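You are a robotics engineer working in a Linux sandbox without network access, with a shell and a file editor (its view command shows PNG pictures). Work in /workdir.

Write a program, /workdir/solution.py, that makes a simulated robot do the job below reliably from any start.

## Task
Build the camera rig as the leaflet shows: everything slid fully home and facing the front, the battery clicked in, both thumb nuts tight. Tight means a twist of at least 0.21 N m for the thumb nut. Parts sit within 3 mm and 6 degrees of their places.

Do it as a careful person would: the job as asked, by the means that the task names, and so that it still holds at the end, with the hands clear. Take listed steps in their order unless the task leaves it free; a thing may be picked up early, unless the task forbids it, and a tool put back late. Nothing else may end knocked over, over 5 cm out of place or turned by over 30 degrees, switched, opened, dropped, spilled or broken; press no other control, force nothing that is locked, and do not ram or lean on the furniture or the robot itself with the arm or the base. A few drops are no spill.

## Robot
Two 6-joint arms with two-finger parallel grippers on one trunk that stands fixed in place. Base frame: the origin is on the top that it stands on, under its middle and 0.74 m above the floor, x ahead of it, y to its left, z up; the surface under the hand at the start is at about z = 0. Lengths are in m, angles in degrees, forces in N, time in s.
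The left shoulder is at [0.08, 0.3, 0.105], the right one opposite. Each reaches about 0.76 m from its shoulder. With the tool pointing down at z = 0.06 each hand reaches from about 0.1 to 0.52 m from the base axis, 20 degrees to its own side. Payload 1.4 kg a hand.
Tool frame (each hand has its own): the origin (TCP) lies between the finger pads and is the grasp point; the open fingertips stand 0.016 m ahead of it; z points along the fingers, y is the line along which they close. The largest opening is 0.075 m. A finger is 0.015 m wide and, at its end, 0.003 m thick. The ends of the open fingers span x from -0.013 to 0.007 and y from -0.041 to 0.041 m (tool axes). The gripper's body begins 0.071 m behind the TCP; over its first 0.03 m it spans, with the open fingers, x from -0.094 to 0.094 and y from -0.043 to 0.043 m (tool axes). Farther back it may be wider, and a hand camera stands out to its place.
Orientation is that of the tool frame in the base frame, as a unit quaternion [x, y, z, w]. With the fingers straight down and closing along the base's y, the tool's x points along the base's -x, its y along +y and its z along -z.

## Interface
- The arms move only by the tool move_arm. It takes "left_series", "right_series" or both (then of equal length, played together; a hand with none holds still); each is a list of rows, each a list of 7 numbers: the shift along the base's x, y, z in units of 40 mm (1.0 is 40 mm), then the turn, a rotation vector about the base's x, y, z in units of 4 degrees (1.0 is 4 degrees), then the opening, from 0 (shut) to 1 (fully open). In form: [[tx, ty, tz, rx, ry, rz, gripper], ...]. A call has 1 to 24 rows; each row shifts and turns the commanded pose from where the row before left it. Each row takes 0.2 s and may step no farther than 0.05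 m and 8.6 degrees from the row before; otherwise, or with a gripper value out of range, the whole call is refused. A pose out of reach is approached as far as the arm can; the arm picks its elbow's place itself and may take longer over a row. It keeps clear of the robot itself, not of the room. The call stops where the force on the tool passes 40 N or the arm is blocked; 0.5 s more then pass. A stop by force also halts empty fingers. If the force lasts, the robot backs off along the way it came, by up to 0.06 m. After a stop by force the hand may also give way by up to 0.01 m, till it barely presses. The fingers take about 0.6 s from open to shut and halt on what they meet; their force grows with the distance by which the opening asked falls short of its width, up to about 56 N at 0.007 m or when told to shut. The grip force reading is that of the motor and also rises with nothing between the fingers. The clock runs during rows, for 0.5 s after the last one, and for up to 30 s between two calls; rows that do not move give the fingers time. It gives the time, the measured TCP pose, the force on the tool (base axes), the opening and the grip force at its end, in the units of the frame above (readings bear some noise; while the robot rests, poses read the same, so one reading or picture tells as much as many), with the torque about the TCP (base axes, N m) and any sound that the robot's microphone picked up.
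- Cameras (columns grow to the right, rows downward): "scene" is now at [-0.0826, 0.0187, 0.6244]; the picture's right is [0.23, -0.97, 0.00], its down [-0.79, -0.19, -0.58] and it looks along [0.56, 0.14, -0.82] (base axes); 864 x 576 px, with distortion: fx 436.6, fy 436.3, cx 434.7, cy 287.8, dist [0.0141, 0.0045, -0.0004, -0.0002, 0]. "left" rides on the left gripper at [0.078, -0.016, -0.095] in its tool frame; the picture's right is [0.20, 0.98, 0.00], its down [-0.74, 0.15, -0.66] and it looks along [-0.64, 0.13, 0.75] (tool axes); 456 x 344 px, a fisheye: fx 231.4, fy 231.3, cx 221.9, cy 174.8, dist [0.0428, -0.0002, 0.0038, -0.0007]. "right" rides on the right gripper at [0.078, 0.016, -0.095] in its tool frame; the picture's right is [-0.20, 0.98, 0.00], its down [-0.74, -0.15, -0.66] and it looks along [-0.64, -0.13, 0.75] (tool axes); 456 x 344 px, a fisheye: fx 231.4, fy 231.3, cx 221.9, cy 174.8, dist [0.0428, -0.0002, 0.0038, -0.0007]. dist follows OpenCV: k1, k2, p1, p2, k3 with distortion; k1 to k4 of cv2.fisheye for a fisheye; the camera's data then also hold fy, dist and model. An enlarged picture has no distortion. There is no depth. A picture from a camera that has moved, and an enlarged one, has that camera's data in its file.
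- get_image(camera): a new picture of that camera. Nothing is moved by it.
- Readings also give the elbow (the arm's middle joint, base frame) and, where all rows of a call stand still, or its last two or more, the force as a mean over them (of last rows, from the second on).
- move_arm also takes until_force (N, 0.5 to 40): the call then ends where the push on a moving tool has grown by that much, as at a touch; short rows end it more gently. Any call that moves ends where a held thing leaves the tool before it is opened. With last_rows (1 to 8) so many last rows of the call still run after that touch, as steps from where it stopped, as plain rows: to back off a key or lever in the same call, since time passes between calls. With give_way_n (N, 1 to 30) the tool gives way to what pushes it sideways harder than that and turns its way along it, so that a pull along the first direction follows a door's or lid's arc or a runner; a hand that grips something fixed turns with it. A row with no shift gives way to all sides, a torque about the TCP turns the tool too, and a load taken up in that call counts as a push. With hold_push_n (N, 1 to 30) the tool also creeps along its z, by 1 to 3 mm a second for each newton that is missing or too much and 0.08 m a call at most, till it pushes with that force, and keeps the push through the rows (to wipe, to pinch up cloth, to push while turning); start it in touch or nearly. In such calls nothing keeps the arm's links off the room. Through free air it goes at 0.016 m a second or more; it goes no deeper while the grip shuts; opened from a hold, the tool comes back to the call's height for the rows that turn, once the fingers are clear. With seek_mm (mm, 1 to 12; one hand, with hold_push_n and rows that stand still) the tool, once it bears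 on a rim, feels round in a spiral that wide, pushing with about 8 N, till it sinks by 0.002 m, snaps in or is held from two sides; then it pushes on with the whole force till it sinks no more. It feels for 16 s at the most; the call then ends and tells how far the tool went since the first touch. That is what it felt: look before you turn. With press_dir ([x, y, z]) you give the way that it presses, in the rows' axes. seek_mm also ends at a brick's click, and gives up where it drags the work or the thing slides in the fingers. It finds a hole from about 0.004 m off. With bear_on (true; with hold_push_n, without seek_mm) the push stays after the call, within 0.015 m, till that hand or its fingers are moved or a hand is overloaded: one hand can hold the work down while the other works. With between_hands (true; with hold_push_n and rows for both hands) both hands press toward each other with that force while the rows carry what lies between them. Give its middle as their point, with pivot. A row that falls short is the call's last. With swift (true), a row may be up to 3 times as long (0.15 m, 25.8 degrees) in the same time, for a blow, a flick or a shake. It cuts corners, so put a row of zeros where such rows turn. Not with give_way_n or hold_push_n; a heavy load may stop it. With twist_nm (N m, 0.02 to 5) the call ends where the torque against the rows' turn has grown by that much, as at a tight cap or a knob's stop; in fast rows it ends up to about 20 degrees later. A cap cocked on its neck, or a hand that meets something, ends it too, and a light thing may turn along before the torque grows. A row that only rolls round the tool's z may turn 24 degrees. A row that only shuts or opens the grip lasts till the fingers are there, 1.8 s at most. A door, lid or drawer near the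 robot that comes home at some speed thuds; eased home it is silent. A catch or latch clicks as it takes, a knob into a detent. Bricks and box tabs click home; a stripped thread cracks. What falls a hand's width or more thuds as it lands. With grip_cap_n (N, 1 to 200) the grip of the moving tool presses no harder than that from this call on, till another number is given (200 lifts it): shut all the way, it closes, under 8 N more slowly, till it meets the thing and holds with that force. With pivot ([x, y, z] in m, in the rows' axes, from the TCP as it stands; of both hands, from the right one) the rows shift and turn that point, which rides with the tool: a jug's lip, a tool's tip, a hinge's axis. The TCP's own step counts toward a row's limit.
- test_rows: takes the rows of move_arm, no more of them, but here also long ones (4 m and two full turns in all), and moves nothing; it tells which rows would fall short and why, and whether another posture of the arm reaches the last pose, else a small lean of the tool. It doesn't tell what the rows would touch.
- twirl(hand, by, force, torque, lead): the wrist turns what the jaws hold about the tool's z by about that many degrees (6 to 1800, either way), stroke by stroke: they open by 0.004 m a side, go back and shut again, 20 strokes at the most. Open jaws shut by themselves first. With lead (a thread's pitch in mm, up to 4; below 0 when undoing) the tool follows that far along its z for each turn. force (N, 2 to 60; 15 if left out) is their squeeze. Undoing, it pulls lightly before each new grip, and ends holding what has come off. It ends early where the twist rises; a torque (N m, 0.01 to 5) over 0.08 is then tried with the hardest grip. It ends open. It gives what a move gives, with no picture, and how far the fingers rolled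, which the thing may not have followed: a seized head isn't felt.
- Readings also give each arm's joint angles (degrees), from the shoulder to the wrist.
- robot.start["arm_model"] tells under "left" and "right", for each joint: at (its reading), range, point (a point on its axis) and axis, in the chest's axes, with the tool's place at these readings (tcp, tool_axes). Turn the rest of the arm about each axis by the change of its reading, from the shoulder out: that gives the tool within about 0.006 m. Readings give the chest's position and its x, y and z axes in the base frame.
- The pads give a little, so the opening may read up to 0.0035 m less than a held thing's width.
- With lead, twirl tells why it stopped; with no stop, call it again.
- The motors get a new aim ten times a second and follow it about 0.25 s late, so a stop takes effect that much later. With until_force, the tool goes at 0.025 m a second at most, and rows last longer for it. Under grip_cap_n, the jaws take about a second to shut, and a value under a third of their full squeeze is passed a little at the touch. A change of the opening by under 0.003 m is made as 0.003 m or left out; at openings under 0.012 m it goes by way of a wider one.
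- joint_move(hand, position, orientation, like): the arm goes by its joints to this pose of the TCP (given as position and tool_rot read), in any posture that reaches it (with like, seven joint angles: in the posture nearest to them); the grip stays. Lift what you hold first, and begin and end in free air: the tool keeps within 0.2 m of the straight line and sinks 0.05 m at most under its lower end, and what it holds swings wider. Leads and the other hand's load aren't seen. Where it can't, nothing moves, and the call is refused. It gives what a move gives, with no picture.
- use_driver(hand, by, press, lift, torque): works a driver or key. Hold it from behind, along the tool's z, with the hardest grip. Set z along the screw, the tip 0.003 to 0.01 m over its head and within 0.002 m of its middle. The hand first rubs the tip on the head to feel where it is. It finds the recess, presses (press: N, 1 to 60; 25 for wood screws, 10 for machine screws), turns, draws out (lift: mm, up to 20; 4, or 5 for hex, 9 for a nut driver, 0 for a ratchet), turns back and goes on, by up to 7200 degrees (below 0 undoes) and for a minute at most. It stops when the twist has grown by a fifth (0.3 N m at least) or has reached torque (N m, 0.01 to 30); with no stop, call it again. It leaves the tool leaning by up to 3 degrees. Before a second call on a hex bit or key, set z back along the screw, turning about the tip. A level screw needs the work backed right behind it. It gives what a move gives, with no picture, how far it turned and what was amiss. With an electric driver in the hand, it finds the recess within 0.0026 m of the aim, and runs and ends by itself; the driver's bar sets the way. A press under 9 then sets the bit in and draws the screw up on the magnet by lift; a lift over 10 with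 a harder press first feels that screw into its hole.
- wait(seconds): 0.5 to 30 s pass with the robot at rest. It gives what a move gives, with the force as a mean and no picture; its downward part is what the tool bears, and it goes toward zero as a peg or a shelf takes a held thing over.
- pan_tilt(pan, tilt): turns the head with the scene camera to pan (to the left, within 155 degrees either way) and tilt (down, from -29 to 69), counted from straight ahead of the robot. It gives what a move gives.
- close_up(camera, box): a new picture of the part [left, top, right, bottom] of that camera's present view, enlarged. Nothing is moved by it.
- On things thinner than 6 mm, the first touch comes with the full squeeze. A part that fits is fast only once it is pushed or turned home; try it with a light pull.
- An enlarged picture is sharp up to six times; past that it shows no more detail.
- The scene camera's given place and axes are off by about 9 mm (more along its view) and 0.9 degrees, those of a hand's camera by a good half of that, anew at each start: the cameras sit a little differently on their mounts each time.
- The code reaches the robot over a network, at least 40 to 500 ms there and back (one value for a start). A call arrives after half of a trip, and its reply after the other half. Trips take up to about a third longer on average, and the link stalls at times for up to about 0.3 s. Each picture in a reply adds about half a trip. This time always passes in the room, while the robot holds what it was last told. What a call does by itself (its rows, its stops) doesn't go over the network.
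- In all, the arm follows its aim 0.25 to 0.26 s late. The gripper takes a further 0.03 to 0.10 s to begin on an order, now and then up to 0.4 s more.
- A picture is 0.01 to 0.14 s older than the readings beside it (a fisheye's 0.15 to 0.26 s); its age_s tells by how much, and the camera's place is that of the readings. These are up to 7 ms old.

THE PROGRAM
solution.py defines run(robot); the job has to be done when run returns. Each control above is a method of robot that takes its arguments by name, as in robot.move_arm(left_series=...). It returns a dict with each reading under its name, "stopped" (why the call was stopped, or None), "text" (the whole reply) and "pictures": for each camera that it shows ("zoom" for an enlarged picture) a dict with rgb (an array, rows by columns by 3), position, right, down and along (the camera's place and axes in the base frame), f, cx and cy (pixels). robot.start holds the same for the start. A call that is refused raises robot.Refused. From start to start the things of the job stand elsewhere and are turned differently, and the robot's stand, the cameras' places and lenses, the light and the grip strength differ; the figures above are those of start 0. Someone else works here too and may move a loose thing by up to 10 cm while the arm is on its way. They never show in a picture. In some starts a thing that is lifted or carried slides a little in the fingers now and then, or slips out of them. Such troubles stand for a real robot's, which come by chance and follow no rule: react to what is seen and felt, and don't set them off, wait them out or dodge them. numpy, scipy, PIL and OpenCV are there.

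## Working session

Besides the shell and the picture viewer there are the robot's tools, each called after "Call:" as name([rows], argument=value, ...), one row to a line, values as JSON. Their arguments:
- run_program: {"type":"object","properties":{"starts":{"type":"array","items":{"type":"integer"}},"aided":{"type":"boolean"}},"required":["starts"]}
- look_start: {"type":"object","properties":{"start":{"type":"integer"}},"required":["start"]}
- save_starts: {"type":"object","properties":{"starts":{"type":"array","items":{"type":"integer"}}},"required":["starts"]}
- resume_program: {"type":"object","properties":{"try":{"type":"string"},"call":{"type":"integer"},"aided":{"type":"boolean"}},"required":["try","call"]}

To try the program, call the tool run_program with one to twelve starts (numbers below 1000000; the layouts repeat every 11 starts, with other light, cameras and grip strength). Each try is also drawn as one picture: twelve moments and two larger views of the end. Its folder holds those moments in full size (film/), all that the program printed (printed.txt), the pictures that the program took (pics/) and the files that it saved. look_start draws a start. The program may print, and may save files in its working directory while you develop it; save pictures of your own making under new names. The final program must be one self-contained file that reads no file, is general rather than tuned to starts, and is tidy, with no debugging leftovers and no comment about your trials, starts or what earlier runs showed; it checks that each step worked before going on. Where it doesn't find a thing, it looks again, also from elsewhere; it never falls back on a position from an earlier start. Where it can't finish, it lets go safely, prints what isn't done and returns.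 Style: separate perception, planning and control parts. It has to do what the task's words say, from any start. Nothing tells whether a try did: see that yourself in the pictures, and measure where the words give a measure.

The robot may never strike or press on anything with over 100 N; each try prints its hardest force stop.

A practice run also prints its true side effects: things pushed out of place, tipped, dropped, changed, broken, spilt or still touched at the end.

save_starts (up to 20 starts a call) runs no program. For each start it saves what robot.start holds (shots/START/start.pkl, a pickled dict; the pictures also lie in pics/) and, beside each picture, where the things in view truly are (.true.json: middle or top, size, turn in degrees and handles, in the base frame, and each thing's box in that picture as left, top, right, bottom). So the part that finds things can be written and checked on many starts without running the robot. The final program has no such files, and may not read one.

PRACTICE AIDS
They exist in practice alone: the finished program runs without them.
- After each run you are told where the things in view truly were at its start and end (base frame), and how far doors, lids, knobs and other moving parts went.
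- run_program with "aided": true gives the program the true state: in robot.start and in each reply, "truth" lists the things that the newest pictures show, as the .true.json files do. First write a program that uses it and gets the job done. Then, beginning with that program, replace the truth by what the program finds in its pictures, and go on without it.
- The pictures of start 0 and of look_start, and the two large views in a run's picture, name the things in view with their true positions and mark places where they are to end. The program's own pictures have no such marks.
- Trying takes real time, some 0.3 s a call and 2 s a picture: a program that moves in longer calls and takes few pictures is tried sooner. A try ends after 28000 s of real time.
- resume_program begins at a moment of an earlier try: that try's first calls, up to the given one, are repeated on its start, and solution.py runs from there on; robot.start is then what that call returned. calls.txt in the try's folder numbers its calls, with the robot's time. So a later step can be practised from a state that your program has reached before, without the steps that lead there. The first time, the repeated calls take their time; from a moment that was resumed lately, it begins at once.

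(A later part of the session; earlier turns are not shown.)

```bash
cd /workdir; cat src/d_vision.py src/e_belief.py
```

```text
# =====================================================================================
# Perception: fitting models to the edges in pictures
# =====================================================================================

class View:
    """A picture with its lens and with the camera's place as the robot gives it."""

    def __init__(self, picture, camera):
        self.camera, self.rgb = camera, np.asarray(picture["rgb"])
        axes = np.array([picture["right"], picture["down"], picture["along"]], float).T
        self.given = pose(picture["position"], Rotation.from_matrix(axes).as_matrix())
        self.f = float(picture["f"])
        self.scale = np.array([self.f, picture.get("fy", self.f)], float)
        self.centre = np.array([picture["cx"], picture["cy"]], float)
        self.lens, self.dist = picture.get("model"), picture.get("dist")
        self.size = np.array(self.rgb.shape[1::-1])
        self._levels = []

    def project(self, points):
        """Pixels of points given in the camera's own axes."""
        z = points[..., 2:]
        if self.lens == "fisheye":
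            radius = np.linalg.norm(points[..., :2], axis=-1, keepdims=True) + 1e-12
            angle = np.minimum(np.arctan2(radius, z), 1.5)
            flat = points[..., :2] / radius * angle * np.polyval([*self.dist[::-1], 1], angle ** 2)
        else:
            flat = points[..., :2] / np.maximum(z, 1e-3)
            if self.lens is not None:
                k1, k2, p1, p2, k3 = self.dist
                square = (flat ** 2).sum(-1, keepdims=True)
                skew = 2 * flat * (flat @ [p2, p1])[..., None] + square * [p2, p1]
                flat = flat * np.polyval([k3, k2, k1, 1], square) + skew
        return flat * self.scale + self.centre

    def shows(self, pixels, border=2.0):
        inside = ((pixels > border) & (pixels < self.size - 1 - border)).all(-1)
        if self.lens == "fisheye":
            inside &= np.linalg.norm(pixels - self.centre, axis=-1) < 1.08 * self.f - border
        return inside

    def level(self, n):
        """The picture's log colours, halved n times."""
        if not self._levels:
            self._levels.append(np.log(cv2.GaussianBlur(self.rgb.astype(np.float32), (0, 0), 0.7) + DARK_FLOOR))
        while len(self._levels) <= n:
            self._levels.append(cv2.pyrDown(self._levels[-1]))
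        return self._levels[n]

    def sample(self, pixels, n=0):
        """Log colours at pixels (..., 2) of the full picture."""
        at = (pixels / 2 ** n).astype(np.float32).reshape(len(pixels), -1, 2)
        found = cv2.remap(self.level(n), at, None, cv2.INTER_LINEAR, borderMode=cv2.BORDER_REPLICATE)
        return found.reshape(pixels.shape[:-1] + (3,))


DARK_FLOOR = 12.0


def trace(models, poses, eye, rays):
    """What rays from an eye hit first: distances, normals, log colours and the models' numbers."""
    t = np.where(rays[:, 2] < -1e-3, -(eye[2] + 0.3 * MM) / np.minimum(rays[:, 2], -1e-3), np.inf)
    normals, which = np.tile(Z, (len(rays), 1)), np.full(len(rays), -1)
    colours = np.where(t[:, None] < 1.2, np.array(TABLE_COLOUR, float), np.nan)
    for i, (model, T) in enumerate(zip(models, poses)):
        hit, normal, solid = model.cast((eye - T[:3, 3]) @ T[:3, :3], rays @ T[:3, :3])
        first = hit < t
        t[first], which[first] = hit[first], i
        normals[first], colours[first] = normal[first] @ T[:3, :3].T, model.colours[solid[first]]
    return t, normals, np.log(colours + DARK_FLOOR), which


class Edges:
    """The edge points of some models that one view should show."""

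    def __init__(self, view, camera, models, poses, wanted, spacing, limit=260):
        eye, to_camera = camera[:3, 3], inv(camera)
        found = [(np.zeros((0, 3)),) * 3 + (np.zeros(0, int), np.zeros(0))]
        for i in wanted:
            T = poses[i]
            sharp, points, tangents = models[i].outline(apply(inv(T), eye))
            sharp, points, tangents = apply(T, sharp), apply(T, points), tangents @ T[:3, :3].T
            local = apply(to_camera, points)
            pixels = view.project(local)
            length = np.linalg.norm(view.project(local + Model.STEP * tangents @ camera[:3, :3]) - pixels, axis=1)
            length *= view.shows(pixels, 4) & (local[:, 2] > 0.02)
            gap = max(spacing, length.sum() / (2 * limit))
            keep = np.flatnonzero(np.diff(np.floor(np.cumsum(np.minimum(length / gap, 1))), prepend=0) > 0)
            found.append((sharp[keep], points[keep], tangents[keep], np.full(len(keep), i),
                          Model.STEP * np.maximum(1, gap / length[keep])))
        sharp, points, tangents, body, span = [np.concatenate(column) for column in zip(*found)]
        distance = np.linalg.norm(sharp - eye, axis=1)
        rays = unit(sharp - eye)
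        across = unit(np.cross(rays, tangents))
        offset = across * (0.25 * MM / distance[:, None])
        t, normals, colours, which = [a.reshape((2, len(rays)) + a.shape[1:]) for a in
                                      trace(models, poses, eye, unit(np.vstack([rays + offset, rays - offset])))]
        slack = 0.5 * MM + 0.6 * MM / np.maximum(np.abs((normals * rays).sum(-1)), 0.06)
        step = colours[0] - colours[1]
        bend = (normals[0] * normals[1]).sum(1) < 0.9
        jump = np.minimum(t.max(0), 9) - np.minimum(t.min(0), 9) > 2 * MM + slack.max(0)
        paint = np.nan_to_num(np.abs(step).max(1), nan=1) > 0.2
        keep = ((t > distance - slack).all(0) & ((which == body) & (t < distance + slack)).any(0)
                & (bend | jump | paint))
        self.view, self.points, self.body, self.span = view, points[keep], body[keep], span[keep]
        self.step, self.distance, across = np.nan_to_num(step[keep]), distance[keep], across[keep]
        self.plain = (~paint & ~bend)[keep]
        local = apply(to_camera, self.points)
        self.pixels = view.project(local)
        slopes = np.stack([view.project(local + 1e-5 * axis) - self.pixels for axis in camera[:3, :3]], 2) / 1e-5
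        along = unit((slopes @ tangents[keep, :, None])[..., 0])
        self.normals = along[:, ::-1] * [1, -1]
        self.normals *= np.sign((self.normals * (slopes @ across[..., None])[..., 0]).sum(1))[:, None]
        self.gradient = (self.normals[:, None] @ slopes)[:, 0]

    def peaks(self, level, reach, count=5):
        """The picture's edges across each point: their offsets in pixels and how well they suit it (0 to 1)."""
        size = 2 ** level
        offsets = np.arange(-reach - 2, reach + 3) * size
        along = self.normals[:, ::-1] * [1, -1]
        pixels = (self.pixels[:, None, None] + offsets[:, None, None] * self.normals[:, None, None]
                  + (np.arange(-2, 3) * 1.3 * size)[:, None] * along[:, None, None])
        colours = self.view.sample(pixels, level)
        slope = colours[:, 2:] - colours[:, :-2]
        mean = slope.mean(2)
        light = mean.mean(2)
        expected_light = self.step.mean(1, keepdims=True)
        expected_hue = self.step - expected_light
        wrong_way = (np.abs(expected_light) > 0.7) & (light * expected_light < 0)
        grey = np.abs(light) * np.where(wrong_way, 0.15, 1.0)
        hue = np.maximum(((mean - light[..., None]) * unit(expected_hue)[:, None]).sum(2), 0)
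        coloured = np.linalg.norm(expected_hue, axis=1, keepdims=True) > 0.3
        strength = np.where(coloured, 0.8 * hue + 0.03 * grey, grey)
        skew = np.abs((colours[:, 1:-1, 3:] - colours[:, 1:-1, :2]).mean((2, 3))) * 0.5
        before, here, after = strength[:, :-2], strength[:, 1:-1], strength[:, 2:]
        weight = here ** 2 / (here ** 2 + 0.03 ** 2 + (1.5 * skew[:, 1:-1]) ** 2)
        weight *= 0.6 + 0.4 * here / (here + 0.15)
        weight *= (here > before) & (here >= after) & self.view.shows(pixels[:, 2:-2, 2], size)
        between = np.clip(0.5 * (before - after) / np.minimum(before - 2 * here + after, -1e-9), -0.5, 0.5)
        best = np.argsort(-weight, axis=1)[:, :count]
        return (np.take_along_axis(offsets[2:-2] + between * size, best, 1),
                np.take_along_axis(weight, best, 1))


class Fit:
    """Finds the unknowns that make models lie on the edges of pictures.

    place(x) gives the cameras' poses and the bodies' poses; x has a normal prior.
    Only the wanted bodies are fitted, the others just hide them.
    """

    def __init__(self, views, models, wanted, place, covariance, start=None):
        self.views, self.models, self.wanted, self.place = views, models, list(wanted), place
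        self.prior = np.linalg.inv(covariance)
        self.x = np.zeros(len(covariance)) if start is None else np.array(start, float)
        self.covariance = covariance
        self.random = np.random.default_rng(0)
        self.support, self.length, self.score = {}, {}, 0.0

    def motions(self):
        """Poses of cameras and bodies, and their twists per unknown."""
        cameras, poses = self.place(self.x)
        frames = np.array([*cameras, *poses])
        twists = np.zeros((len(frames), 6, len(self.x)))
        back = np.linalg.inv(frames)
        for k in range(len(self.x)):
            moved = self.place(self.x + 1e-6 * np.eye(len(self.x))[k])
            change = (np.array([*moved[0], *moved[1]]) - frames) @ back / 1e-6
            twists[:, :, k] = change[:, [0, 1, 2, 2, 0, 1], [3, 3, 3, 1, 2, 0]]
        return cameras, poses, twists[:len(cameras)], twists[len(cameras):]

    def measure(self, spread, spacing):
        """Edge candidates for all model points, searched as far as the covariance `spread` lets them stray."""
        cameras, poses, camera_twists, body_twists = self.motions()
        rows = []
        for view, camera, camera_twist in zip(self.views, cameras, camera_twists):
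            edges = Edges(view, camera, self.models, poses, self.wanted, spacing)
            if not len(edges.points):
                continue
            lever = np.hstack([edges.gradient, np.cross(edges.points, edges.gradient)])
            slopes = (lever[:, None] @ (body_twists[edges.body] - camera_twist))[:, 0]
            stray = 2.5 * np.percentile(np.sqrt(((slopes @ spread) * slopes).sum(1)), 85) + 3
            level = int(np.clip(np.ceil(np.log2(stray / 22)), 0, 3))
            offsets, weights = edges.peaks(level, int(min(stray / 2 ** level, 30)) + 1, 6)
            per_metre = np.linalg.norm(edges.gradient, axis=1)
            noise = np.hypot(0.8 * 2 ** level, 0.25 * MM * per_metre)
            worth = np.minimum(edges.span / (6 * MM), 1) * np.where(edges.plain, 0.4, 1.0)
            rows.append((slopes / noise[:, None], offsets / noise[:, None], weights, worth, edges.body, edges.span))
        return [np.concatenate(column) for column in zip(*rows)] if rows else None

    def search(self, slopes, offsets, weights, worth, spread):
        """The best step within the spread, by sifting random steps."""
        pick = self.random.permutation(len(slopes))[:350]
        share = worth[pick] * worth.sum() / worth[pick].sum()
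        slopes, half = slopes[pick].astype(np.float32), 80
        grid = np.arange(-half, half + 1) / 2
        row = (np.arange(len(pick)) * len(grid) + half)[None]
        root = np.linalg.cholesky(spread + 1e-14 * np.eye(len(spread)))
        steps = self.random.normal(size=(2500, len(spread))) @ root.T * 1.1
        for width, stride in ((2.2, 0.45), (1.8, 0.3), (1.5, 0.2), (1.3, 0.12), (1.1, 0.07), (1.0, 0.04)):
            table = (weights[pick, :, None] * np.exp(-0.5 * ((grid - offsets[pick, :, None]) / width) ** 2)).max(1)
            table = (np.log(0.25 + table) * share[:, None]).astype(np.float32).ravel()
            index = np.clip(np.rint(2 * steps.astype(np.float32) @ slopes.T), -half, half).astype(np.int32)
            total = self.x + steps
            value = table[index + row].sum(1) - 0.5 * ((total @ self.prior) * total).sum(1)
            best = steps[np.argsort(-value)[:40]]
            fresh = self.random.normal(size=(800, len(spread))) @ root.T * stride * self.random.uniform(0.2, 1, (800, 1))
            mates = best[self.random.integers(0, 40, (2, 800))]
            fresh += (mates[0] - mates[1]) * self.random.uniform(0, 0.8, (800, 1))
            steps = np.vstack([best, np.tile(best, (20, 1)) + fresh])
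        return best[0]

    def settle(self, step, slopes, offsets, weights, worth, body, span):
        for width in (2.0, 1.6, 1.3, 1.1, 1.0, 1.0, 1.0):
            near = weights * np.exp(-0.5 * ((offsets - (slopes @ step)[:, None]) / width) ** 2)
            trust = near / (near.sum(1, keepdims=True) + 0.25) * worth[:, None]
            information = slopes.T @ (slopes * trust.sum(1)[:, None]) + self.prior
            step = np.linalg.solve(information, slopes.T @ (trust * offsets).sum(1) - self.prior @ self.x)
        self.x, self.covariance = self.x + step, np.linalg.inv(information)
        match = near.max(1)
        for i in self.wanted:
            mine = body == i
            self.length[i] = span[mine].sum()
            self.support[i] = (match * worth)[mine].sum() / (worth[mine].sum() + 1e-9)
        self.score = (np.log(0.25 + match) * worth).sum() / worth.sum() - math.log(0.25)

    def run(self, spread=None, searches=2, spacing=5.0):
        spread = self.covariance if spread is None else spread
        for round_ in range(searches + 2):
            found = self.measure(spread, spacing)
            if found is None:
                self.support, self.length = {i: 0.0 for i in self.wanted}, {i: 0.0 for i in self.wanted}
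                break
            step = self.search(*found[:4], spread) if round_ < searches else np.zeros(len(self.x))
            self.settle(step, *found)
            narrowed = spread / 9 + self.covariance
            spread = narrowed if round_ + 1 < searches else 2 * self.covariance
        return self


# =====================================================================================
# Perception: one Kalman filter for the arms, the cameras and the things
# =====================================================================================

def spread_of(shift_mm, turn_deg):
    """Standard deviations of a twist; either part is one number or three."""
    return np.concatenate([np.ones(3) * shift_mm * MM, np.ones(3) * turn_deg * DEG])


def adjoint(T):
    """Takes a twist from the axes of a pose to the axes that the pose is given in."""
    x, y, z = T[:3, 3]
    A = np.zeros((6, 6))
    A[:3, :3] = A[3:, 3:] = T[:3, :3]
    A[:3, 3:] = np.array([[0, -z, y], [z, 0, -x], [-y, x, 0]]) @ T[:3, :3]
    return A


class Belief:
    """The joint covariance of the errors of all frames."""

    def __init__(self):
        self.owners, self.covariance = [], np.zeros((0, 0))

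    def add(self, owner, deviations):
        first = len(self.covariance)
        self.owners.append(owner)
        self.covariance = np.pad(self.covariance, (0, len(deviations)))
        slots = slice(first, len(self.covariance))
        self.covariance[slots, slots] = np.diag(deviations ** 2)
        return slots

    def transform(self, slots, rows):
        """Makes some unknowns stand for the given combinations of all unknowns."""
        self.covariance[slots] = rows @ self.covariance
        self.covariance[:, slots] = self.covariance @ rows.T

    def scale(self, slots, factor):
        self.covariance[slots] *= factor
        self.covariance[:, slots] *= factor

    def update(self, frame, origin, seen, information, pull):
        """Takes in a measurement of a frame's pose against an origin, as a twist from the pose `seen`."""
        total = np.zeros(len(self.covariance))
        for _ in range(2):
            slopes = frame.slopes(origin)
            across = self.covariance @ slopes.T
            gain = across @ np.linalg.inv(np.eye(6) + information @ slopes @ across)
            present = pose_twist(inv(seen) @ frame.pose_in(origin))
            step = gain @ (pull + information @ (slopes @ total - present)) - total
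            for owner in self.owners:
                owner.nudge(step[owner.slots])
            total += step
        self.covariance = self.covariance - gain @ information @ across.T
        self.covariance = (self.covariance + self.covariance.T) / 2


class Frame:
    """A pose that is fixed to a parent (None: the table) and is known up to a small twist."""

    def __init__(self, belief, parent, local, deviations):
        self.belief, self.parent, self.local = belief, parent, local
        self.slots = belief.add(self, deviations)

    def pose(self):
        return self.local if self.parent is None else self.parent.pose() @ self.local

    def pose_in(self, origin):
        return self.pose() if origin is None else inv(origin.pose()) @ self.pose()

    def twists(self):
        """How the frame moves, in base axes, with each unknown of the belief."""
        twists = np.zeros((6, len(self.belief.covariance))) if self.parent is None else self.parent.twists()
        twists[:, self.slots] += adjoint(self.pose())
        return twists

    def slopes(self, origin):
        """How the frame moves against an origin, in its own axes, with each unknown."""
        return adjoint(inv(self.pose())) @ (self.twists() - (0 if origin is None else origin.twists()))

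    def doubt(self, origin):
        slopes = self.slopes(origin)
        return slopes @ self.belief.covariance @ slopes.T

    def nudge(self, step):
        self.local = self.local @ twist_pose(step)

    def attach(self, parent):
        """Lets the frame move with another parent from now on."""
        self.belief.transform(self.slots, self.slopes(parent))
        self.parent, self.local = parent, self.pose_in(parent)

    def place(self, parent, local, deviations):
        """Forgets where the frame was."""
        self.parent, self.local = parent, local
        self.belief.scale(self.slots, 0.0)
        self.loosen(deviations)

    def relabel(self, symmetry):
        """Describes the same thing by axes that are turned by one of its symmetries."""
        rows = np.zeros((6, len(self.belief.covariance)))
        rows[:, self.slots] = adjoint(inv(symmetry))
        self.belief.transform(self.slots, rows)
        self.local = self.local @ symmetry

    def loosen(self, deviations, axes=np.eye(4)):
        """Allows for an unseen motion, given about some axes within the frame."""
        root = adjoint(axes) * deviations
        self.belief.covariance[self.slots, self.slots] += root @ root.T

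    def expect(self, origin, local, deviations, axes=np.eye(4)):
        """Takes in that the frame has about this pose against an origin."""
        root = adjoint(inv(axes)) / deviations[:, None]
        self.belief.update(self, origin, local, root.T @ root, np.zeros(6))


class Links:
    """The chain of an arm. Unknown are its footing, each joint's zero, and how each bends under its load."""

    MASSES = np.array([1.47, 0.98, 0.47, 0.4, 0.7])
    BACKLASH = 0.12 * DEG

    def __init__(self, belief, kinematics, q):
        self.kinematics, self.q, self.play = kinematics, q, 0.0
        self.base = Frame(belief, None, pose(kinematics.base + 3 * MM * Z, rot(-0.9 * DEG * Y)),
                          spread_of(np.array([8, 2.5, 3]), np.array([0.3, 0.5, 0.15])))
        self.errors = DEG * np.array([0, 0.2, 0.6, 0, 0, 0, 0, 0.045, 0.02, 0.47, 1.2, 0])
        self.slots = belief.add(self, DEG * np.array([0.2, 0.5, 0.5, 2, 0.8, 2, 0, 0.02, 0.03, 0.2, 0.3, 0.4]))

    def read(self, q):
        self.play = np.clip(self.play + q[0] - self.q[0], -self.BACKLASH, self.BACKLASH)
        self.q = q

    def gravity(self, q):
        """The torque that the arm's own weight puts on each joint."""
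        points, axes, T = self.kinematics.chain(q)
        hand = T[..., :3, 3] - 0.04 * T[..., :3, 0] - 0.1 * T[..., :3, 2]
        centres = np.concatenate([(points[..., 1:4, :] + points[..., 2:5, :]) / 2, points[..., 4:5, :], hand[..., None, :]], -2)
        carried = np.triu(np.ones((6, 6)))[:, 1:] * self.MASSES * 9.81
        moment = carried @ centres - carried.sum(1)[:, None] * points
        return moment[..., 0] * axes[..., 1] - moment[..., 1] * axes[..., 0]

    def bends(self, q):
        """True joint angles less the read ones."""
        return self.errors[:6] + self.errors[6:] * self.gravity(q)

    def footing(self):
        return self.base.pose() @ pose(-self.kinematics.base)

    def true_angles(self):
        return self.q + self.bends(self.q) - self.play * np.eye(6)[0]

    def pose(self):
        return self.footing() @ self.kinematics.tool(self.true_angles())

    def twists(self):
        points, axes, _ = self.kinematics.chain(self.true_angles())
        joints = adjoint(self.footing()) @ np.hstack([np.cross(points, axes), axes]).T
        twists = self.base.twists()
        twists[:, self.slots] += np.hstack([joints, joints * self.gravity(self.q)])
        return twists

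    def nudge(self, step):
        self.errors = self.errors + step


class Slack(Frame):
    """What the chain's model leaves out; it changes as the arm moves."""

    SIZE = spread_of(1.0, 0.3)

    def __init__(self, belief, links):
        super().__init__(belief, links, np.eye(4), self.SIZE)

    def fade(self, travel):
        keep = math.exp(-travel / 0.2 - min(travel / 0.05, 0.06))
        self.local = twist_pose(keep * pose_twist(self.local))
        self.belief.scale(self.slots, keep)
        self.loosen(self.SIZE * math.sqrt(1 - keep ** 2))


class Body(Frame):
    """One of the things on the table."""

    def __init__(self, belief, kind, local, deviations):
        super().__init__(belief, None, local, deviations)
        self.kind, self.model = kind, MODELS[kind]
        self.fitted = False

    def centre(self):
        return apply(self.pose(), self.model.centre)

    def pieces(self):
        return [(self.model, np.eye(4))]
```

```bash
cd /workdir; cat src/f_world.py src/g_paths.py
```

```text
# =====================================================================================
# Perception: the arms, the cameras and the things, kept up to date by looking
# =====================================================================================

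WIDEST = 0.075


def tool_reading(reply, hand):
    return pose(reply[hand + "_position"], Rotation.from_quat(reply[hand + "_tool_rot"]).as_matrix())


class Camera(Frame):
    """A camera on its mount; `wide` is a full picture of it, which tells its lens."""

    def __init__(self, belief, name, parent, local, deviations, wide):
        super().__init__(belief, parent, local, deviations)
        self.name, self.wide = name, wide

    def pixels(self, points):
        return self.wide.project(apply(inv(self.pose()), points))

    def sees(self, point, border=10):
        return apply(inv(self.pose()), point)[2] > 0.03 and bool(self.wide.shows(self.pixels(point), border))

    def window(self, centre, radius):
        """The box in the full picture round a ball, or None if that takes about the whole picture."""
        size = self.wide.size
        pixels = self.pixels(centre + radius * np.vstack([self.pose()[:3, :2].T, -self.pose()[:3, :2].T]))
        shape = size / size[1] if self.name == "scene" else np.ones(2)
        half = max((np.ptp(pixels, axis=0) / shape).max(), size[1] / 7) * shape / 2
        if half[1] > 0.42 * size[1]:
            return None
        middle = np.clip((pixels.min(0) + pixels.max(0)) / 2, half + 1, size - half - 1)
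        return [int(round(v)) for v in (*(middle - half), *(middle + half))]


class Arm:
    """What is known of one arm."""

    def __init__(self, belief, hand, start):
        self.hand, self.kinematics = hand, Kinematics(hand, start["arm_model"][hand])
        reading = tool_reading(start, hand)
        self.q, self.width, self.load = self.kinematics.solve(reading)[0], start[hand + "_gripper_width"], None
        self.links = Links(belief, self.kinematics, self.q)
        self.tool = Slack(belief, self.links)
        self.tool.expect(None, reading, spread_of(4, 90))
        wide = View(start["pictures"][hand], hand)
        self.camera = Camera(belief, hand, self.tool, inv(reading) @ wide.given, spread_of(np.array([4, 4, 7]), 0.35), wide)

    def read(self, reply):
        q = self.kinematics.solve(tool_reading(reply, self.hand))[0]
        self.tool.fade(stride(self.q, q))
        self.links.read(q)
        self.q, self.width = q, reply[self.hand + "_gripper_width"]

    def true_tool(self, q):
        """Where the tool truly is at these readings."""
        return self.links.footing() @ self.kinematics.tool(q + self.links.bends(q)) @ self.tool.local

    def posture_for(self, T, rough=False):
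        """The readings at which the tool truly has this pose, and their room to the joints' ends."""
        q, room = self.kinematics.solve(inv(self.links.footing()) @ T @ inv(self.tool.local))
        q = q - (self.links.errors[:6] if rough else self.links.bends(q))
        return q, np.minimum(room, np.minimum(q - self.kinematics.low, self.kinematics.high - q).min(-1))

    def fingers(self):
        return [(finger, shift(y=side * self.width / 2)) for side, finger in zip(SIDES, FINGERS)]

    def pieces(self):
        """Fingers, palm and links in the tool's axes."""
        rods = [Drum(a / MM, b / MM, radius / MM, WHITE, drawn=False)
                for (a, b), radius in zip(self.kinematics.limbs(self.q), Kinematics.LIMB_RADII)]
        links = Model(rods), inv(self.kinematics.tool(self.q))
        return self.fingers() + [(PALMS[self.hand], np.eye(4)), links]


class Sighting:
    """How well a frame's models fit one picture, and what that tells of its pose."""

    def __init__(self, world, view, camera, frame, pieces, leeway=None):
        self.frame, self.camera, self.seen = frame, camera, frame.pose_in(camera)
        belief, eye = world.belief, camera.pose()
        corners = np.vstack([apply(local, model.corners) for model, local in pieces])
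        centre, radius = corners.mean(0), np.linalg.norm(np.ptp(corners, axis=0)) / 2
        root = adjoint(pose(centre)) * spread_of(0.3, 0.3 * MM / radius / DEG)
        self.floor = root @ root.T
        slopes = frame.slopes(camera)
        prior = slopes @ belief.covariance @ slopes.T + self.floor + (0 if leeway is None else leeway)
        follow = belief.covariance @ slopes.T @ np.linalg.inv(prior)
        stray = 2.5 * math.sqrt(np.trace(prior[:3, :3]))
        others = [(other.pose(), other.slopes(None) @ follow, parts)
                  for other, parts in world.in_line(camera, frame, apply(frame.pose(), centre), radius + stray)]
        eye_follows = camera.slopes(None) @ follow

        def place(x):
            moved = eye @ twist_pose(eye_follows @ x)
            own = moved @ self.seen @ twist_pose(x)
            poses = [own @ local for _, local in pieces]
            for T, follows, parts in others:
                T = T @ twist_pose(follows @ x)
                poses += [T @ local for _, local in parts]
            return [moved], poses

        models = [model for model, _ in pieces + [part for *_, parts in others for part in parts]]
        fit = Fit([view], models, range(len(pieces)), place, prior).run(searches=1 + (stray > 3 * MM) + (stray > 0.02))
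        self.fit, self.score, self.length = fit, fit.score, sum(fit.length.values())
        self.good = self.score > 0.5 and self.length > min(0.03, 1.5 * radius)
        sharpness = np.linalg.inv(fit.covariance)
        self.information, self.pull = sharpness - fit.prior, sharpness @ fit.x

    def believe(self):
        blur = np.linalg.inv(np.eye(6) + self.information @ self.floor)
        self.frame.belief.update(self.frame, self.camera, self.seen, blur @ self.information, blur @ self.pull)


class World:
    """Everything on the table."""

    def __init__(self, robot):
        self.robot, self.belief, self.bodies, self.wall = robot, Belief(), [], None
        self.arms = [Arm(self.belief, hand, robot.start) for hand in HANDS]
        wide = View(robot.start["pictures"]["scene"], "scene")
        self.neck = Frame(self.belief, None, wide.given, spread_of(0.3, 0.04))
        self.scene = Camera(self.belief, "scene", self.neck, np.eye(4), spread_of(np.array([6, 6, 12]), 0.7), wide)
        self.plates = Body(self.belief, "plates", np.eye(4), spread_of(0.3, 0.03))

    def add(self, kind, T, deviations):
        self.bodies.append(Body(self.belief, kind, T, deviations))
        return self.bodies[-1]

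    def of_kind(self, kind):
        return [body for body in self.bodies if body.kind == kind]

    def read(self, reply):
        for arm in self.arms:
            arm.read(reply)

    def obstacles(self, arm, without=()):
        """Models and poses of all that an arm has to keep off."""
        found = [(POLE, np.eye(4))] + [(body.model, body.pose()) for body in self.bodies
                                       if body not in without and body is not arm.load]
        other = next(other for other in self.arms if other is not arm)
        return found + [(model, other.tool.pose() @ local) for model, local in other.pieces()]

    def in_line(self, camera, frame, centre, radius):
        """The frames, with their pieces, that a camera sees before or behind a ball."""
        eye = camera.pose()[:3, 3]

        def cone(point, size):
            return unit(point - eye), math.asin(min(1.0, size / np.linalg.norm(point - eye)))

        axis, angle = cone(centre, radius)
        groups = [(body, body.pieces()) for body in self.bodies] + [(self.plates, [(POLE, np.eye(4))])] * (camera is not self.scene)
        groups += [(arm.tool, arm.fingers() if camera is arm.camera else arm.pieces()) for arm in self.arms]
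        for other, pieces in groups:
            cones = [cone(apply(other.pose() @ local, model.centre), model.radius) for model, local in pieces]
            near = [piece for piece, (way, width) in zip(pieces, cones)
                    if width > 1.5 or math.acos(np.clip(way @ axis, -1, 1)) < angle + width]
            if near and other is not frame:
                yield other, near

    def turn_head(self, pan, tilt):
        self.read(self.robot.pan_tilt(pan=float(np.clip(pan, -150, 150)), tilt=float(np.clip(tilt, -25, 68))))
        self.scene.wide = self.picture(self.scene)
        self.neck.place(None, self.scene.wide.given, spread_of(0.3, 0.04))
        return self.scene.wide

    def face(self, point):
        way = point - self.scene.pose()[:3, 3]
        return self.turn_head(math.atan2(point[1], point[0]) / DEG, math.atan2(-way[2], math.hypot(*way[:2])) / DEG)

    def picture(self, camera, centre=None, radius=None):
        """A new picture: the full one, or a ball enlarged."""
        if camera is self.scene and centre is not None and not camera.sees(centre, 70):
            self.face(centre)
        window = None if centre is None else camera.window(centre, radius)
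        if window is None:
            return View(self.robot.get_image(camera=camera.name)["pictures"][camera.name], camera.name)
        return View(self.robot.close_up(camera=camera.name, box=window)["pictures"]["zoom"], camera.name)

    def observe(self, view, camera, body, leeway=None):
        sighting = Sighting(self, view, camera, body, body.pieces(), leeway)
        if sighting.good:
            if leeway is not None:
                self.belief.covariance[body.slots, body.slots] += leeway
            sighting.believe()
        return sighting

    def look(self, camera, bodies, centre=None, radius=None):
        """Takes one picture and refines these bodies by it, one after the other."""
        view = self.picture(camera, centre, radius)
        return {body: self.observe(view, camera, body) for body in bodies}

    def look_at(self, camera, body, along=()):
        stray = 2.5 * math.sqrt(np.linalg.eigvalsh(body.doubt(camera)[:3, :3])[-1])
        return self.look(camera, [body, *along], body.centre(), body.model.radius + stray + 3 * MM)[body]

    def find_mount(self, arm):
        """Learns where a hand's camera sits from the open fingers that it shows."""
        view = self.picture(arm.camera, apply(arm.tool.pose(), [-0.005, 0, 0]), 0.058)
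        sighting = Sighting(self, view, arm.camera, arm.tool, arm.fingers())
        if sighting.good:
            sighting.believe()
        return sighting.good


# =====================================================================================
# Planning: free space and paths
# =====================================================================================

LEVERS = np.array([0.5, 0.5, 0.42, 0.27, 0.2, 0.14])
FAR = 0.05


def stride(a, b):
    """About how far the hand travels between two postures."""
    return np.linalg.norm((b - a) * LEVERS, axis=-1)


def between(a, b, step):
    return a + np.linspace(0, 1, int(stride(a, b) / step) + 2)[:, None] * (b - a)


class Space:
    """Tells how far an arm, with a given opening and load, stays from everything else."""

    def __init__(self, arm, obstacles, wall, opening, load=None):
        self.arm, self.wall = arm, wall
        self.obstacles = [(model, inv(T)) for model, T in obstacles]
        parts = [(finger.skin(7 * MM) + side * opening / 2 * Y, 0.0) for side, finger in zip(SIDES, FINGERS)]
        parts.append((PALMS[arm.hand].skin(14 * MM), 4 * MM))
        if load is not None:
            parts.append((apply(load[1], load[0].skin(7 * MM)), 0.0))
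        self.points = np.vstack([points for points, _ in parts])
        self.pads = np.concatenate([np.full(len(points), pad) for points, pad in parts])
        self.centres = (self.points.min(1) + self.points.max(1)) / 2
        self.radii = np.linalg.norm(self.points - self.centres[:, None], axis=2).max(1) + self.pads
        counts = (0, 6, 2, 6, 2, 2)
        self.bead_limb = np.repeat(np.arange(6), counts)
        self.bead_share = np.concatenate([(np.arange(n) + 1) / n for n in counts if n])[:, None]
        self.bead_radii = Kinematics.LIMB_RADII[self.bead_limb] + 5 * MM

    def clearance(self, q, far=FAR, tools=None):
        """The smallest gap in each posture (n, 6), or `far` where it is wider."""
        tools = self.arm.true_tool(q) if tools is None else tools
        turns, origins = tools[:, :3, :3].transpose(0, 2, 1), tools[:, None, :3, 3]
        limbs = self.arm.kinematics.limbs(q)
        beads = limbs[:, self.bead_limb, 0] * (1 - self.bead_share) + limbs[:, self.bead_limb, 1] * self.bead_share
        centres = self.centres @ turns + origins
        gaps = np.full(len(q), far)

        def narrow(distance, with_arm=True):
            if with_arm:
                np.minimum(gaps, (distance(beads, far + 0.06) - self.bead_radii).min(1), out=gaps)
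            rough = distance(centres, far + self.radii) - self.radii
            postures, groups = np.nonzero(rough < gaps[:, None])
            if len(postures):
                points = self.points[groups] @ turns[postures] + origins[postures]
                np.minimum.at(gaps, postures, distance(points, far).min(1) - self.pads[groups])

        def distance_from(model, back):
            def distance(points, within):
                local = apply(back, points)
                found = model.box_distance(local)
                near = found < within
                if near.any():
                    found[near] = model.distance(local[near])
                return found
            return distance

        narrow(lambda points, _: points[..., 2])
        if self.wall is not None:
            narrow(lambda points, _: points @ self.wall[:3] + self.wall[3])
        everything = np.concatenate([beads, centres], 1).reshape(-1, 3)
        low, high = everything.min(0), everything.max(0)
        for model, back in self.obstacles:
            middle = apply(inv(back), model.centre)
            if np.linalg.norm(middle - np.clip(middle, low, high)) < model.radius + far + 0.06:
                narrow(distance_from(model, back))
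        for limb in (0, 1):
            start, along = limbs[:, None, limb, 0], limbs[:, None, limb, 1] - limbs[:, None, limb, 0]
            share = np.clip(((centres - start) * along).sum(2) / (along * along).sum(2), 0, 1)[..., None]
            own = np.linalg.norm(centres - start - share * along, axis=2) - Kinematics.LIMB_RADII[limb]
            np.minimum(gaps, (own - 0.7 * self.radii).min(1), out=gaps)
        return gaps


class Router:
    """Finds a way through free space between two postures."""

    def __init__(self, space, start, goal, wanted=0.025):
        self.space, self.kinematics, self.wanted = space, space.arm.kinematics, wanted
        self.ends = np.array([start, goal])
        self.end_gaps = space.clearance(self.ends)
        self.random = np.random.default_rng(1)

    def needed(self, q):
        """The gap asked for, which shrinks toward the two ends to what they have."""
        eased = np.minimum(self.end_gaps, 0.7 * self.end_gaps) - MM + 0.1 * stride(q[:, None], self.ends)
        return np.minimum(self.wanted, eased.min(1))

    def free(self, a, b):
        for step in (0.08, 0.012):
            q = between(a, b, step)
            if (self.space.clearance(q, self.wanted + MM) < self.needed(q)).any():
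                return False
        return True

    def stops(self, count, scatter):
        """Free postures: above and behind both ends, and all round the straight way."""
        tools = self.kinematics.tool(self.ends)[self.random.integers(0, 2, count)]
        up, back = self.random.uniform(0, 0.15, (2, count, 1))
        tools[:, :3, 3] += up * Z - back * tools[:, :3, 2]
        raised = self.kinematics.solve(tools)[0]
        along = self.ends[0] + self.random.uniform(-0.1, 1.1, (count, 1)) * (self.ends[1] - self.ends[0])
        along += scatter * self.random.uniform(0, 1, (count, 1)) * (self.random.normal(size=(count, 6)) - [0, 0.8, 0, 0, 0, 0])
        q = np.clip(np.vstack([raised, along]), self.kinematics.low + 3 * DEG, self.kinematics.high - 3 * DEG)
        q = q[self.space.clearance(q, self.wanted + MM) > self.needed(q)]
        return q[np.argsort(stride(q[:, None], self.ends).sum(1) * self.random.uniform(1, 1.3, len(q)))]

    def find(self):
        if self.free(*self.ends):
            return list(self.ends)
        trees = [[self.ends[0]]], [[self.ends[1]]]
        for scatter in (0.4, 0.7, 1.0, 1.4):
            for stop in self.stops(25, scatter):
                joined = []
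                for tree in trees:
                    nearest = sorted(tree[1:], key=lambda way: stride(way[-1], stop))[:2]
                    way = next((way for way in tree[:1] + nearest if self.free(way[-1], stop)), None)
                    if way:
                        tree.append(way + [stop])
                        joined.append(way)
                if len(joined) == 2:
                    return self.shorten(joined[0] + [stop] + joined[1][::-1])
        return None

    def shorten(self, way):
        for i in range(len(way) - 2, 0, -1):
            if self.free(way[i - 1], way[i + 1]):
                del way[i]
        return way
```

```bash
cd /workdir; cat src/h_grasps.py
```

```text
# =====================================================================================
# Planning: grasps, and the way from where a thing lies to where it belongs
# =====================================================================================

class Pinch(NamedTuple):
    """Two opposite spots of a thing (mm): their middle, their line and distance, and how far the tips pass them."""
    centre: tuple
    axis: np.ndarray
    width: float
    cost: float = 0.0
    over: float = 7.0

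    def contact(self):
        """The middle of the pinch in the tool's axes."""
        return np.array([1.75 - 0.45 * self.over, 0, 16 - self.over]) * MM

    def opening(self):
        return min(WIDEST, (self.width + 24) * MM)

    def tool(self, angle, side, skew=np.eye(3)):
        y = side * self.axis
        z = rot(self.axis * angle * DEG) @ unit(np.cross(self.axis, Z if abs(self.axis[2]) < 0.9 else X))
        return pose(np.array(self.centre) * MM, skew @ np.column_stack([np.cross(y, z), y, z])) @ pose(-self.contact())


class Grasp(NamedTuple):
    """The tool's pose in a thing's axes. A skewed grasp does not meet the thing's faces squarely."""
    tool: np.ndarray
    pinch: Pinch
    cost: float
    skewed: bool = False


def spins(axis, centre, count):
    centre = pose(np.array(centre) * MM)
    return np.array([centre @ turn(axis, 2 * math.pi * i / count) @ inv(centre) for i in range(count)])


def finger_points(opening, step=3 * MM):
    return np.vstack([finger.skin(step).reshape(-1, 3) + side * opening / 2 * Y for side, finger in zip(SIDES, FINGERS)])


class Handling:
    """How one kind of thing is taken: its mass, its squeeze, its symmetries, and how it may be put down."""

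    def __init__(self, kind, mass, squeeze, pinches, symmetries=np.eye(4)[None], rests=(np.eye(3),)):
        self.kind, self.model, self.mass, self.squeeze = kind, MODELS[kind], mass, squeeze
        self.pinches, self.symmetries, self.rests = pinches, symmetries, rests
        self._square = None

    def clears(self, T, points, gap):
        points = apply(T, points)
        points = points[self.model.box_distance(points) < gap * MM]
        return not len(points) or self.model.distance(points).min() > gap * MM

    def admits(self, pinch):
        """A test whether only the pads touch the thing in a grasp, and nothing does on the way in."""
        closed, opened = finger_points((pinch.width + 3) * MM), finger_points(pinch.opening())
        opened = np.vstack([opened - back * Z for back in (0, 0.012, 0.025)])
        palms = np.vstack([palm.skin(14 * MM) for palm in PALMS.values()]).reshape(-1, 3)
        return lambda square, T: self.clears(square, closed, 0.7) and self.clears(T, opened, 2) and self.clears(T, palms, 6)

    def square_grasps(self):
        if self._square is None:
            self._square = []
            for pinch in self.pinches:
                admits, step = self.admits(pinch), 5 if len(self.pinches) == 1 else 10
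                tools = [pinch.tool(angle, side) for angle in range(0, 360, step) for side in SIDES]
                self._square += [Grasp(T, pinch, pinch.cost) for T in tools if admits(T, T)]
        return self._square

    def awkward_grasps(self, arms, T):
        """Skewed and in-between grasps that reach the thing at this pose."""
        found = []
        for pinch in self.pinches:
            admits, skews = self.admits(pinch), (0,) if len(self.symmetries) > 2 else (0, -8, 8, -16, 16, -24, 24)
            choices = list(itertools.product(range(0, 360, 5), SIDES, skews))
            tools = np.array([pinch.tool(angle, side, rot(T[2, :3] * skew * DEG)) for angle, side, skew in choices])
            room = np.max([arm.posture_for(T @ self.symmetries[:, None] @ tools, True)[1].max(0) for arm in arms], axis=0)
            found += [Grasp(tool, pinch, pinch.cost + abs(skew) / 12, abs(skew) > 10)
                      for tool, (angle, side, skew), fits in zip(tools, choices, room > 2.5 * DEG)
                      if fits and admits(pinch.tool(angle, side), tool)]
        return found


LYING = rot(-90 * DEG * X)
HANDLINGS = {handling.kind: handling for handling in (
    Handling("camera", 0.23, 56, [Pinch((0, -15, 39.5), X, 44.2, over=5), Pinch((0, -32, 39.5), X, 40, 0.8, 4),
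                                 *[Pinch((side * 38, 16, 60), Y, 40, 1.0, 5) for side in SIDES]]),
    Handling("battery", 0.03, 40, [Pinch((0, 0, 37.5), X, 34, over=3), Pinch((0, 0, 37), Y, 16, 0.5, 4),
                                   Pinch((0, 0, 21), X, 34, 0.3, 3)], spins(Z, (0, 0, 0), 2), (np.eye(3), LYING)),
    Handling("hood", 0.03, 40, [Pinch((0, 0, 25), X, 56), Pinch((0, 0, 38), X, 56, 0.4, 5), Pinch((0, 0, 12), X, 56, 0.4, 5),
                                Pinch((0, 0, 25), Z, 50, 0.2),
                                *[Pinch((side * 26, 0, 38), Y, 30, 1.0, 4) for side in SIDES]], spins(Y, (0, 0, 25), 2)),
    Handling("grip", 0.05, 56, [Pinch((0, 0, 48), X, 29, 0, 9), Pinch((0, 0, 65), X, 29, 0.1, 9),
                                Pinch((0, 0, 89), X, 29, 0.5, 6)], spins(Z, (0, 0, 0), 24)),
    Handling("bar", 0.15, 56, [Pinch((0, 11, 7.5), Y, 32, over=1.5),
                               *[Pinch((side * 45, -16, 7.5), X, 31, 0.3, 1.5) for side in SIDES]]),
    Handling("nut", 0.03, 40, [Pinch((0, 0, 11), X, 28.4, over=4)], spins(Z, (0, 0, 0), 24)),
    Handling("light", 0.06, 56, [Pinch((0, 0, 45), X, 58, 0.2), Pinch((0, 0, 30), X, 58), Pinch((0, 4.3, 52), Y, 18.3, 1.0),
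                                 *[Pinch((side * 25, 0, 48), Y, 27, 1.0, 3) for side in SIDES]]),
    Handling("microphone", 0.05, 56, [Pinch((0, 6.4, 34), X, 27, over=6), Pinch((0, -15, 34), X, 18.2, 0.4, 6),
                                      Pinch((0, 27, 34), X, 20.4, 0.6, 6)]),
    Handling("filter", 0.01, 30, [Pinch((0, 0, 54), X, 26, over=4), Pinch((0, 0, 53), Y, 4.2, 0.2, 3)],
             spins(Z, (0, 0, 0), 2), ()),
    Handling("windshield", 0.005, 10, [Pinch((0, -6, 15.5), X, 31.4, over=7)], spins(Y, (0, 0, 15.5), 24)))}


class Joint(NamedTuple):
    """Where a thing belongs on its host (mm), the way that it goes in, and how far from there it first meets it."""
    name: str
    kind: str
    host: str
    seat: tuple
    way: np.ndarray
    travel: float
    tip: tuple
    shoe: bool = False
    forces: tuple = (2, 4, 6)

    def at(self, short, above=0.0):
        """The thing's pose on its host when it is so far (m) short of its seat."""
        return pose(np.array(self.seat) * MM - short * self.way + above * Z)

    def entry(self, gap):
        travel = self.travel * MM
        return self.at(travel, gap) if self.shoe else self.at(travel + gap)


JOINTS = (
    Joint("camera", "camera", "stand", (0, -11, 40), Y, 46, (0, 16, 0), shoe=True),
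    Joint("battery", "battery", "camera", (27.8, 16, 42), -Z, 27.5, (0, 0, 0), forces=(9, 13, 17, 22, 28)),
    Joint("hood", "hood", "camera", (0, -37, 14.5), Y, 16.5, (0, 14.5, 25)),
    Joint("left grip", "grip", "stand", (-105, 5, 40), -Z, 124, (0, 0, 0)),
    Joint("right grip", "grip", "stand", (105, 5, 40), -Z, 124, (0, 0, 0)),
    Joint("top bar", "bar", "stand", (0, -6, 135), -Z, 29, (0, 11, 0)),
    Joint("left nut", "nut", "stand", (-105, 5, 147), -Z, 17, (0, 0, 0)),
    Joint("right nut", "nut", "stand", (105, 5, 147), -Z, 17, (0, 0, 0)),
    Joint("light", "light", "bar", (-45, 10.1, 12), Y, 25, (0, 1.7, 0), shoe=True),
    Joint("microphone", "microphone", "bar", (45, 6.0, 12), Y, 25, (0, 5.8, 0), shoe=True),
    Joint("filter", "filter", "light", (0, -7.2, 20.3), -Z, 39, (0, 0, 0)),
    Joint("windshield", "windshield", "microphone", (0, -28, 18.5), Y, 40, (0, 26, 15.5)))


def rest(kind, rotation=None):
    """A thing's pose on the table at the origin, with its middle above that."""
    model, T = MODELS[kind], pose(rotation=rotation)
    corners = apply(T, model.corners)
    lowest = min([apply(T, block.corners)[:, 2].min() for block in model.blocks]
                 + [apply(T, [drum.start, drum.end])[:, 2].min() - drum.radius * np.linalg.norm(np.cross(T[2, :3], drum.axis))
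                    for drum in model.drums])
    return shift(*(-(corners.min(0) + corners.max(0))[:2] / 2), -lowest) @ T


def lift_of(arm, kind, T):
    """The shift that takes a thing off the table: far out it also comes nearer."""
    out = (T[:3, 3] - arm.kinematics.base) * [1, 1, 0]
    far = 0.0 if kind == "filter" else np.clip((np.linalg.norm(out) - 0.5) / 0.1, 0, 1)
    return (0.03 - 0.015 * far) * Z - 0.02 * far * unit(out)


def comfort(room):
    """The cost of a posture by its room to the joints' ends."""
    return np.where(room > 2.5 * DEG, np.maximum(0, 1 - room / (14 * DEG)) ** 2 * 2, np.inf)


def crowding(gap):
    return 2 * max(0.0, 1 - gap / (10 * MM)) ** 2 if gap > 1.5 * MM else np.inf


class Sites:
    """The costs of some grasps of a thing, for one arm, at some places. Room is checked only on demand."""

    def __init__(self, transfer, arm, paths, way=None):
        """The thing passes the poses of a path and is let go or taken at the last; without a way it is on the table."""
        self.transfer, self.arm, self.paths = transfer, arm, paths
        self.obstacles = transfer.world.obstacles(arm, transfer.ignored)
        variants, base = transfer.variants, np.array([grasp.cost for grasp in transfer.grasps])
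        self.costs = np.full((len(paths),) + variants.shape[:2], np.inf, np.float32)
        self.checked = np.zeros(self.costs.shape, bool)
        outline = np.vstack([finger_points(0.04, 0.02), PALMS[arm.hand].corners])
        upright, above = None, None
        for i, path in enumerate(paths):
            if upright is None or not np.allclose(upright, path[-1, 2]):
                upright, tools = path[-1, 2], path[-1] @ variants
                above = np.nonzero((tools[..., 2, :3] @ outline.T).min(-1) + tools[..., 2, 3] > 0)
            tools = path[[0, -1], None] @ variants[above]
            aside = np.arccos(np.clip(tools[-1, :, :3, 2] @ (-Z if way is None else way), -1, 1))
            self.costs[i][above] = (comfort(arm.posture_for(tools, rough=True)[1].min(0)) + base[above[0]]
                                    + aside ** 2 * (0.6 if way is None else 1.0))
        if way is not None:
            self.costs[:, [grasp.skewed for grasp in transfer.grasps]] = np.inf
        self.best = self.costs.min(2)

    def check(self, place, grasp):
        """Makes the cost of the cheapest variant a true one; tells whether it already was."""
        index = place, grasp, self.costs[place, grasp].argmin()
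        if self.checked[index]:
            return True
        width, tools = self.transfer.grasps[grasp].pinch.width * MM, self.paths[place] @ self.transfer.variants[index[1:]]
        backing = np.array([tools[-1] @ shift(z=-back) for back in (0, 0.015, 0.03)])
        gap = FAR
        for poses, opening in ((backing, min(width + 12 * MM, WIDEST)), (tools, width)):
            q, room = self.arm.posture_for(poses)
            if gap < MM or room.min() < DEG:
                gap = 0.0
            else:
                gap = min(gap, Space(self.arm, self.obstacles, self.transfer.world.wall, opening).clearance(q, 12 * MM).min())
        self.costs[index] += crowding(gap)
        self.checked[index], self.best[place, grasp] = True, self.costs[place, grasp].min()
        return False

    def symmetry(self, place, grasp):
        return self.transfer.handling.symmetries[self.costs[place, grasp].argmin()]


class Leg(NamedTuple):
    """One carry: the thing is taken by a grasp on one of its symmetries and brought to a goal (None: its seat)."""
    body: Body
    arm: Arm
    grasp: Grasp
    symmetry: np.ndarray
    goal: np.ndarray
    cost: float


class Transfer:
    """Finds the cheapest way to carry a thing, putting it down and taking it anew up to twice."""

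    REGRASP = 2.0

    def __init__(self, world, body, grasps=None, awkward=False, ignored=(), shunned=None):
        self.world, self.body, self.handling, self.ignored = world, body, HANDLINGS[body.kind], [body, *ignored]
        self.grasps = grasps or self.handling.square_grasps()
        if awkward:
            self.grasps = self.grasps + self.handling.awkward_grasps(world.arms, body.pose())
        self.variants = self.handling.symmetries[None] @ np.array([grasp.tool for grasp in self.grasps])[:, None]
        self.picks, self.stages, self.shunned = self.on_table([body.pose()]), [], shunned

    def on_table(self, poses):
        return [Sites(self, arm, np.array([[pose(lift_of(arm, self.body.kind, T)) @ T, T] for T in poses]))
                for arm in self.world.arms]

    def at_seat(self, joint, host):
        shorts = np.linspace(joint.travel * MM, 0, 2 + int(joint.travel / 25))
        path = host.pose() @ np.array([joint.entry(0.01)] + [joint.at(short) for short in shorts])
        return [Sites(self, arm, path[None], host.pose()[:3, :3] @ joint.way) for arm in self.world.arms]

    def free_spots(self):
        """Some places among the things where there is room to put one down."""
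        world = self.world
        known = ConvexHull(world.on_table).equations
        grid = np.array([(x, y, 0.02) for x in np.arange(-0.2, 0.7, 0.025) for y in np.arange(-0.8, 0.8, 0.025)])
        grid = grid[(grid[:, :2] @ known[:, :2].T + known[:, 2]).max(1) < 0.02]
        gaps = [other.model.box_distance(apply(inv(other.pose()), grid)) for other in world.bodies if other is not self.body]
        gaps.append(np.linalg.norm(grid, axis=1) - 0.06)
        if self.shunned is not None:
            gaps.append(np.linalg.norm(grid - self.shunned, axis=1) - 0.15)
        gaps = np.min(gaps, axis=0) - self.body.model.radius
        reaches = np.array([np.linalg.norm(grid - arm.kinematics.base, axis=1) for arm in world.arms])
        spots = []
        for stretch in (*np.abs(reaches - 0.32), np.abs(reaches.max(0) - 0.3)):
            worth = np.where((gaps > 0.012) & (reaches.min(0) > 0.17), np.minimum(gaps, 0.07) - 0.4 * stretch, -np.inf)
            for _ in range(3):
                if np.isfinite(worth.max()):
                    spots.append(grid[worth.argmax()])
                    worth[np.linalg.norm(grid - spots[-1], axis=1) < 0.08] = -np.inf
        return np.unique(np.array(spots).reshape(-1, 3), axis=0)

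    def add_stages(self):
        poses = []
        for rotation in self.handling.rests:
            T = rest(self.body.kind, rotation)
            round_ = len(self.handling.symmetries) > 2 and np.allclose(T[2] @ self.handling.symmetries[1], T[2])
            poses += [flat_pose(x, y, yaw * DEG) @ T for x, y, _ in self.free_spots() for yaw in range(0, 1 if round_ else 360, 15)]
        self.stages = self.on_table(poses) if poses else []

    def cheapest(self, ends, stops):
        """The cost and the sites of the best chain by the costs as they stand."""
        onward, resting = [np.array([sites.best.min(0) for sites in ends])], []
        middle = np.array([sites.best for sites in self.stages]) if stops else None
        for _ in range(stops):
            resting.append(middle + onward[-1][:, None])
            onward.append((middle + resting[-1].min((0, 2))[:, None]).min(1) + self.REGRASP)
        totals = np.array([sites.best[0] for sites in self.picks]) + np.array(onward)
        count, arm, grasp = np.unravel_index(totals.argmin(), totals.shape)
        chain = [(self.picks[arm], 0, grasp)]
        for costs in resting[:count][::-1]:
            place = (middle[arm, :, grasp] + costs.min((0, 2))).argmin()
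            chain.append((self.stages[arm], place, grasp))
            arm, grasp = np.unravel_index(costs[:, place].argmin(), costs[:, place].shape)
            chain.append((self.stages[arm], place, grasp))
        return totals.min(), chain + [(ends[arm], ends[arm].best[:, grasp].argmin(), grasp)]

    def search(self, ends, stops):
        for _ in range(1500):
            cost, chain = self.cheapest(ends, stops)
            if not np.isfinite(cost):
                break
            if all([sites.check(place, grasp) for sites, place, grasp in chain]):
                (pick, _, grasp), (sites, place, _) = chain[:2]
                goal = sites.paths[place, -1] @ sites.symmetry(place, grasp) if sites in self.stages else None
                self.world.note = [(s.arm.hand[0], self.grasps[g].pinch.centre, self.grasps[g].skewed, int(np.arccos(-(s.paths[p, -1] @ s.symmetry(p, g) @ self.grasps[g].tool)[2, 2]) / DEG), round(float(s.best[p, g]), 1)) for s, p, g in chain]
                return Leg(self.body, pick.arm, self.grasps[grasp], pick.symmetry(0, grasp), goal, cost)
        return None

    def least(self, ends):
        """The cost of the cheapest single site."""
        while True:
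            sites = min(ends, key=lambda sites: sites.best.min())
            place, grasp = np.unravel_index(sites.best.argmin(), sites.best.shape)
            if not np.isfinite(sites.best[place, grasp]) or sites.check(place, grasp):
                return sites.best[place, grasp]

    def to_seat(self, joint, host):
        seats = self.at_seat(joint, host)
        leg, bound = self.search(seats, 0), self.least(self.picks) + self.REGRASP + self.least(seats)
        if np.isfinite(bound) and (leg is None or leg.cost > bound + 0.5):
            self.add_stages()
            leg = self.search(seats, 2 if self.stages else 0)
        return leg

    def aside(self):
        self.add_stages()
        return self.search(self.stages, 0) if self.stages else None


def plan_leg(world, body, joint, host):
    """The next carry toward fitting a thing; it may be that of another thing which is in the way."""
    tight = 3.0
    transfer = Transfer(world, body)
    if transfer.least(transfer.picks) > tight:
        transfer = Transfer(world, body, awkward=True)
    cost = transfer.least(transfer.picks)
    if cost > tight:
        loose = [other for other in world.bodies if other.kind in HANDLINGS and not other.fitted and other is not body]
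        for other in sorted(loose, key=lambda other: np.linalg.norm(other.centre() - body.centre()))[:3]:
            freed = Transfer(world, body, awkward=True, ignored=[other])
            if freed.least(freed.picks) + 1 < cost:
                leg = Transfer(world, other, awkward=True, shunned=body.centre()).aside()
                if leg is not None:
                    return leg
    return transfer.to_seat(joint, host)
```

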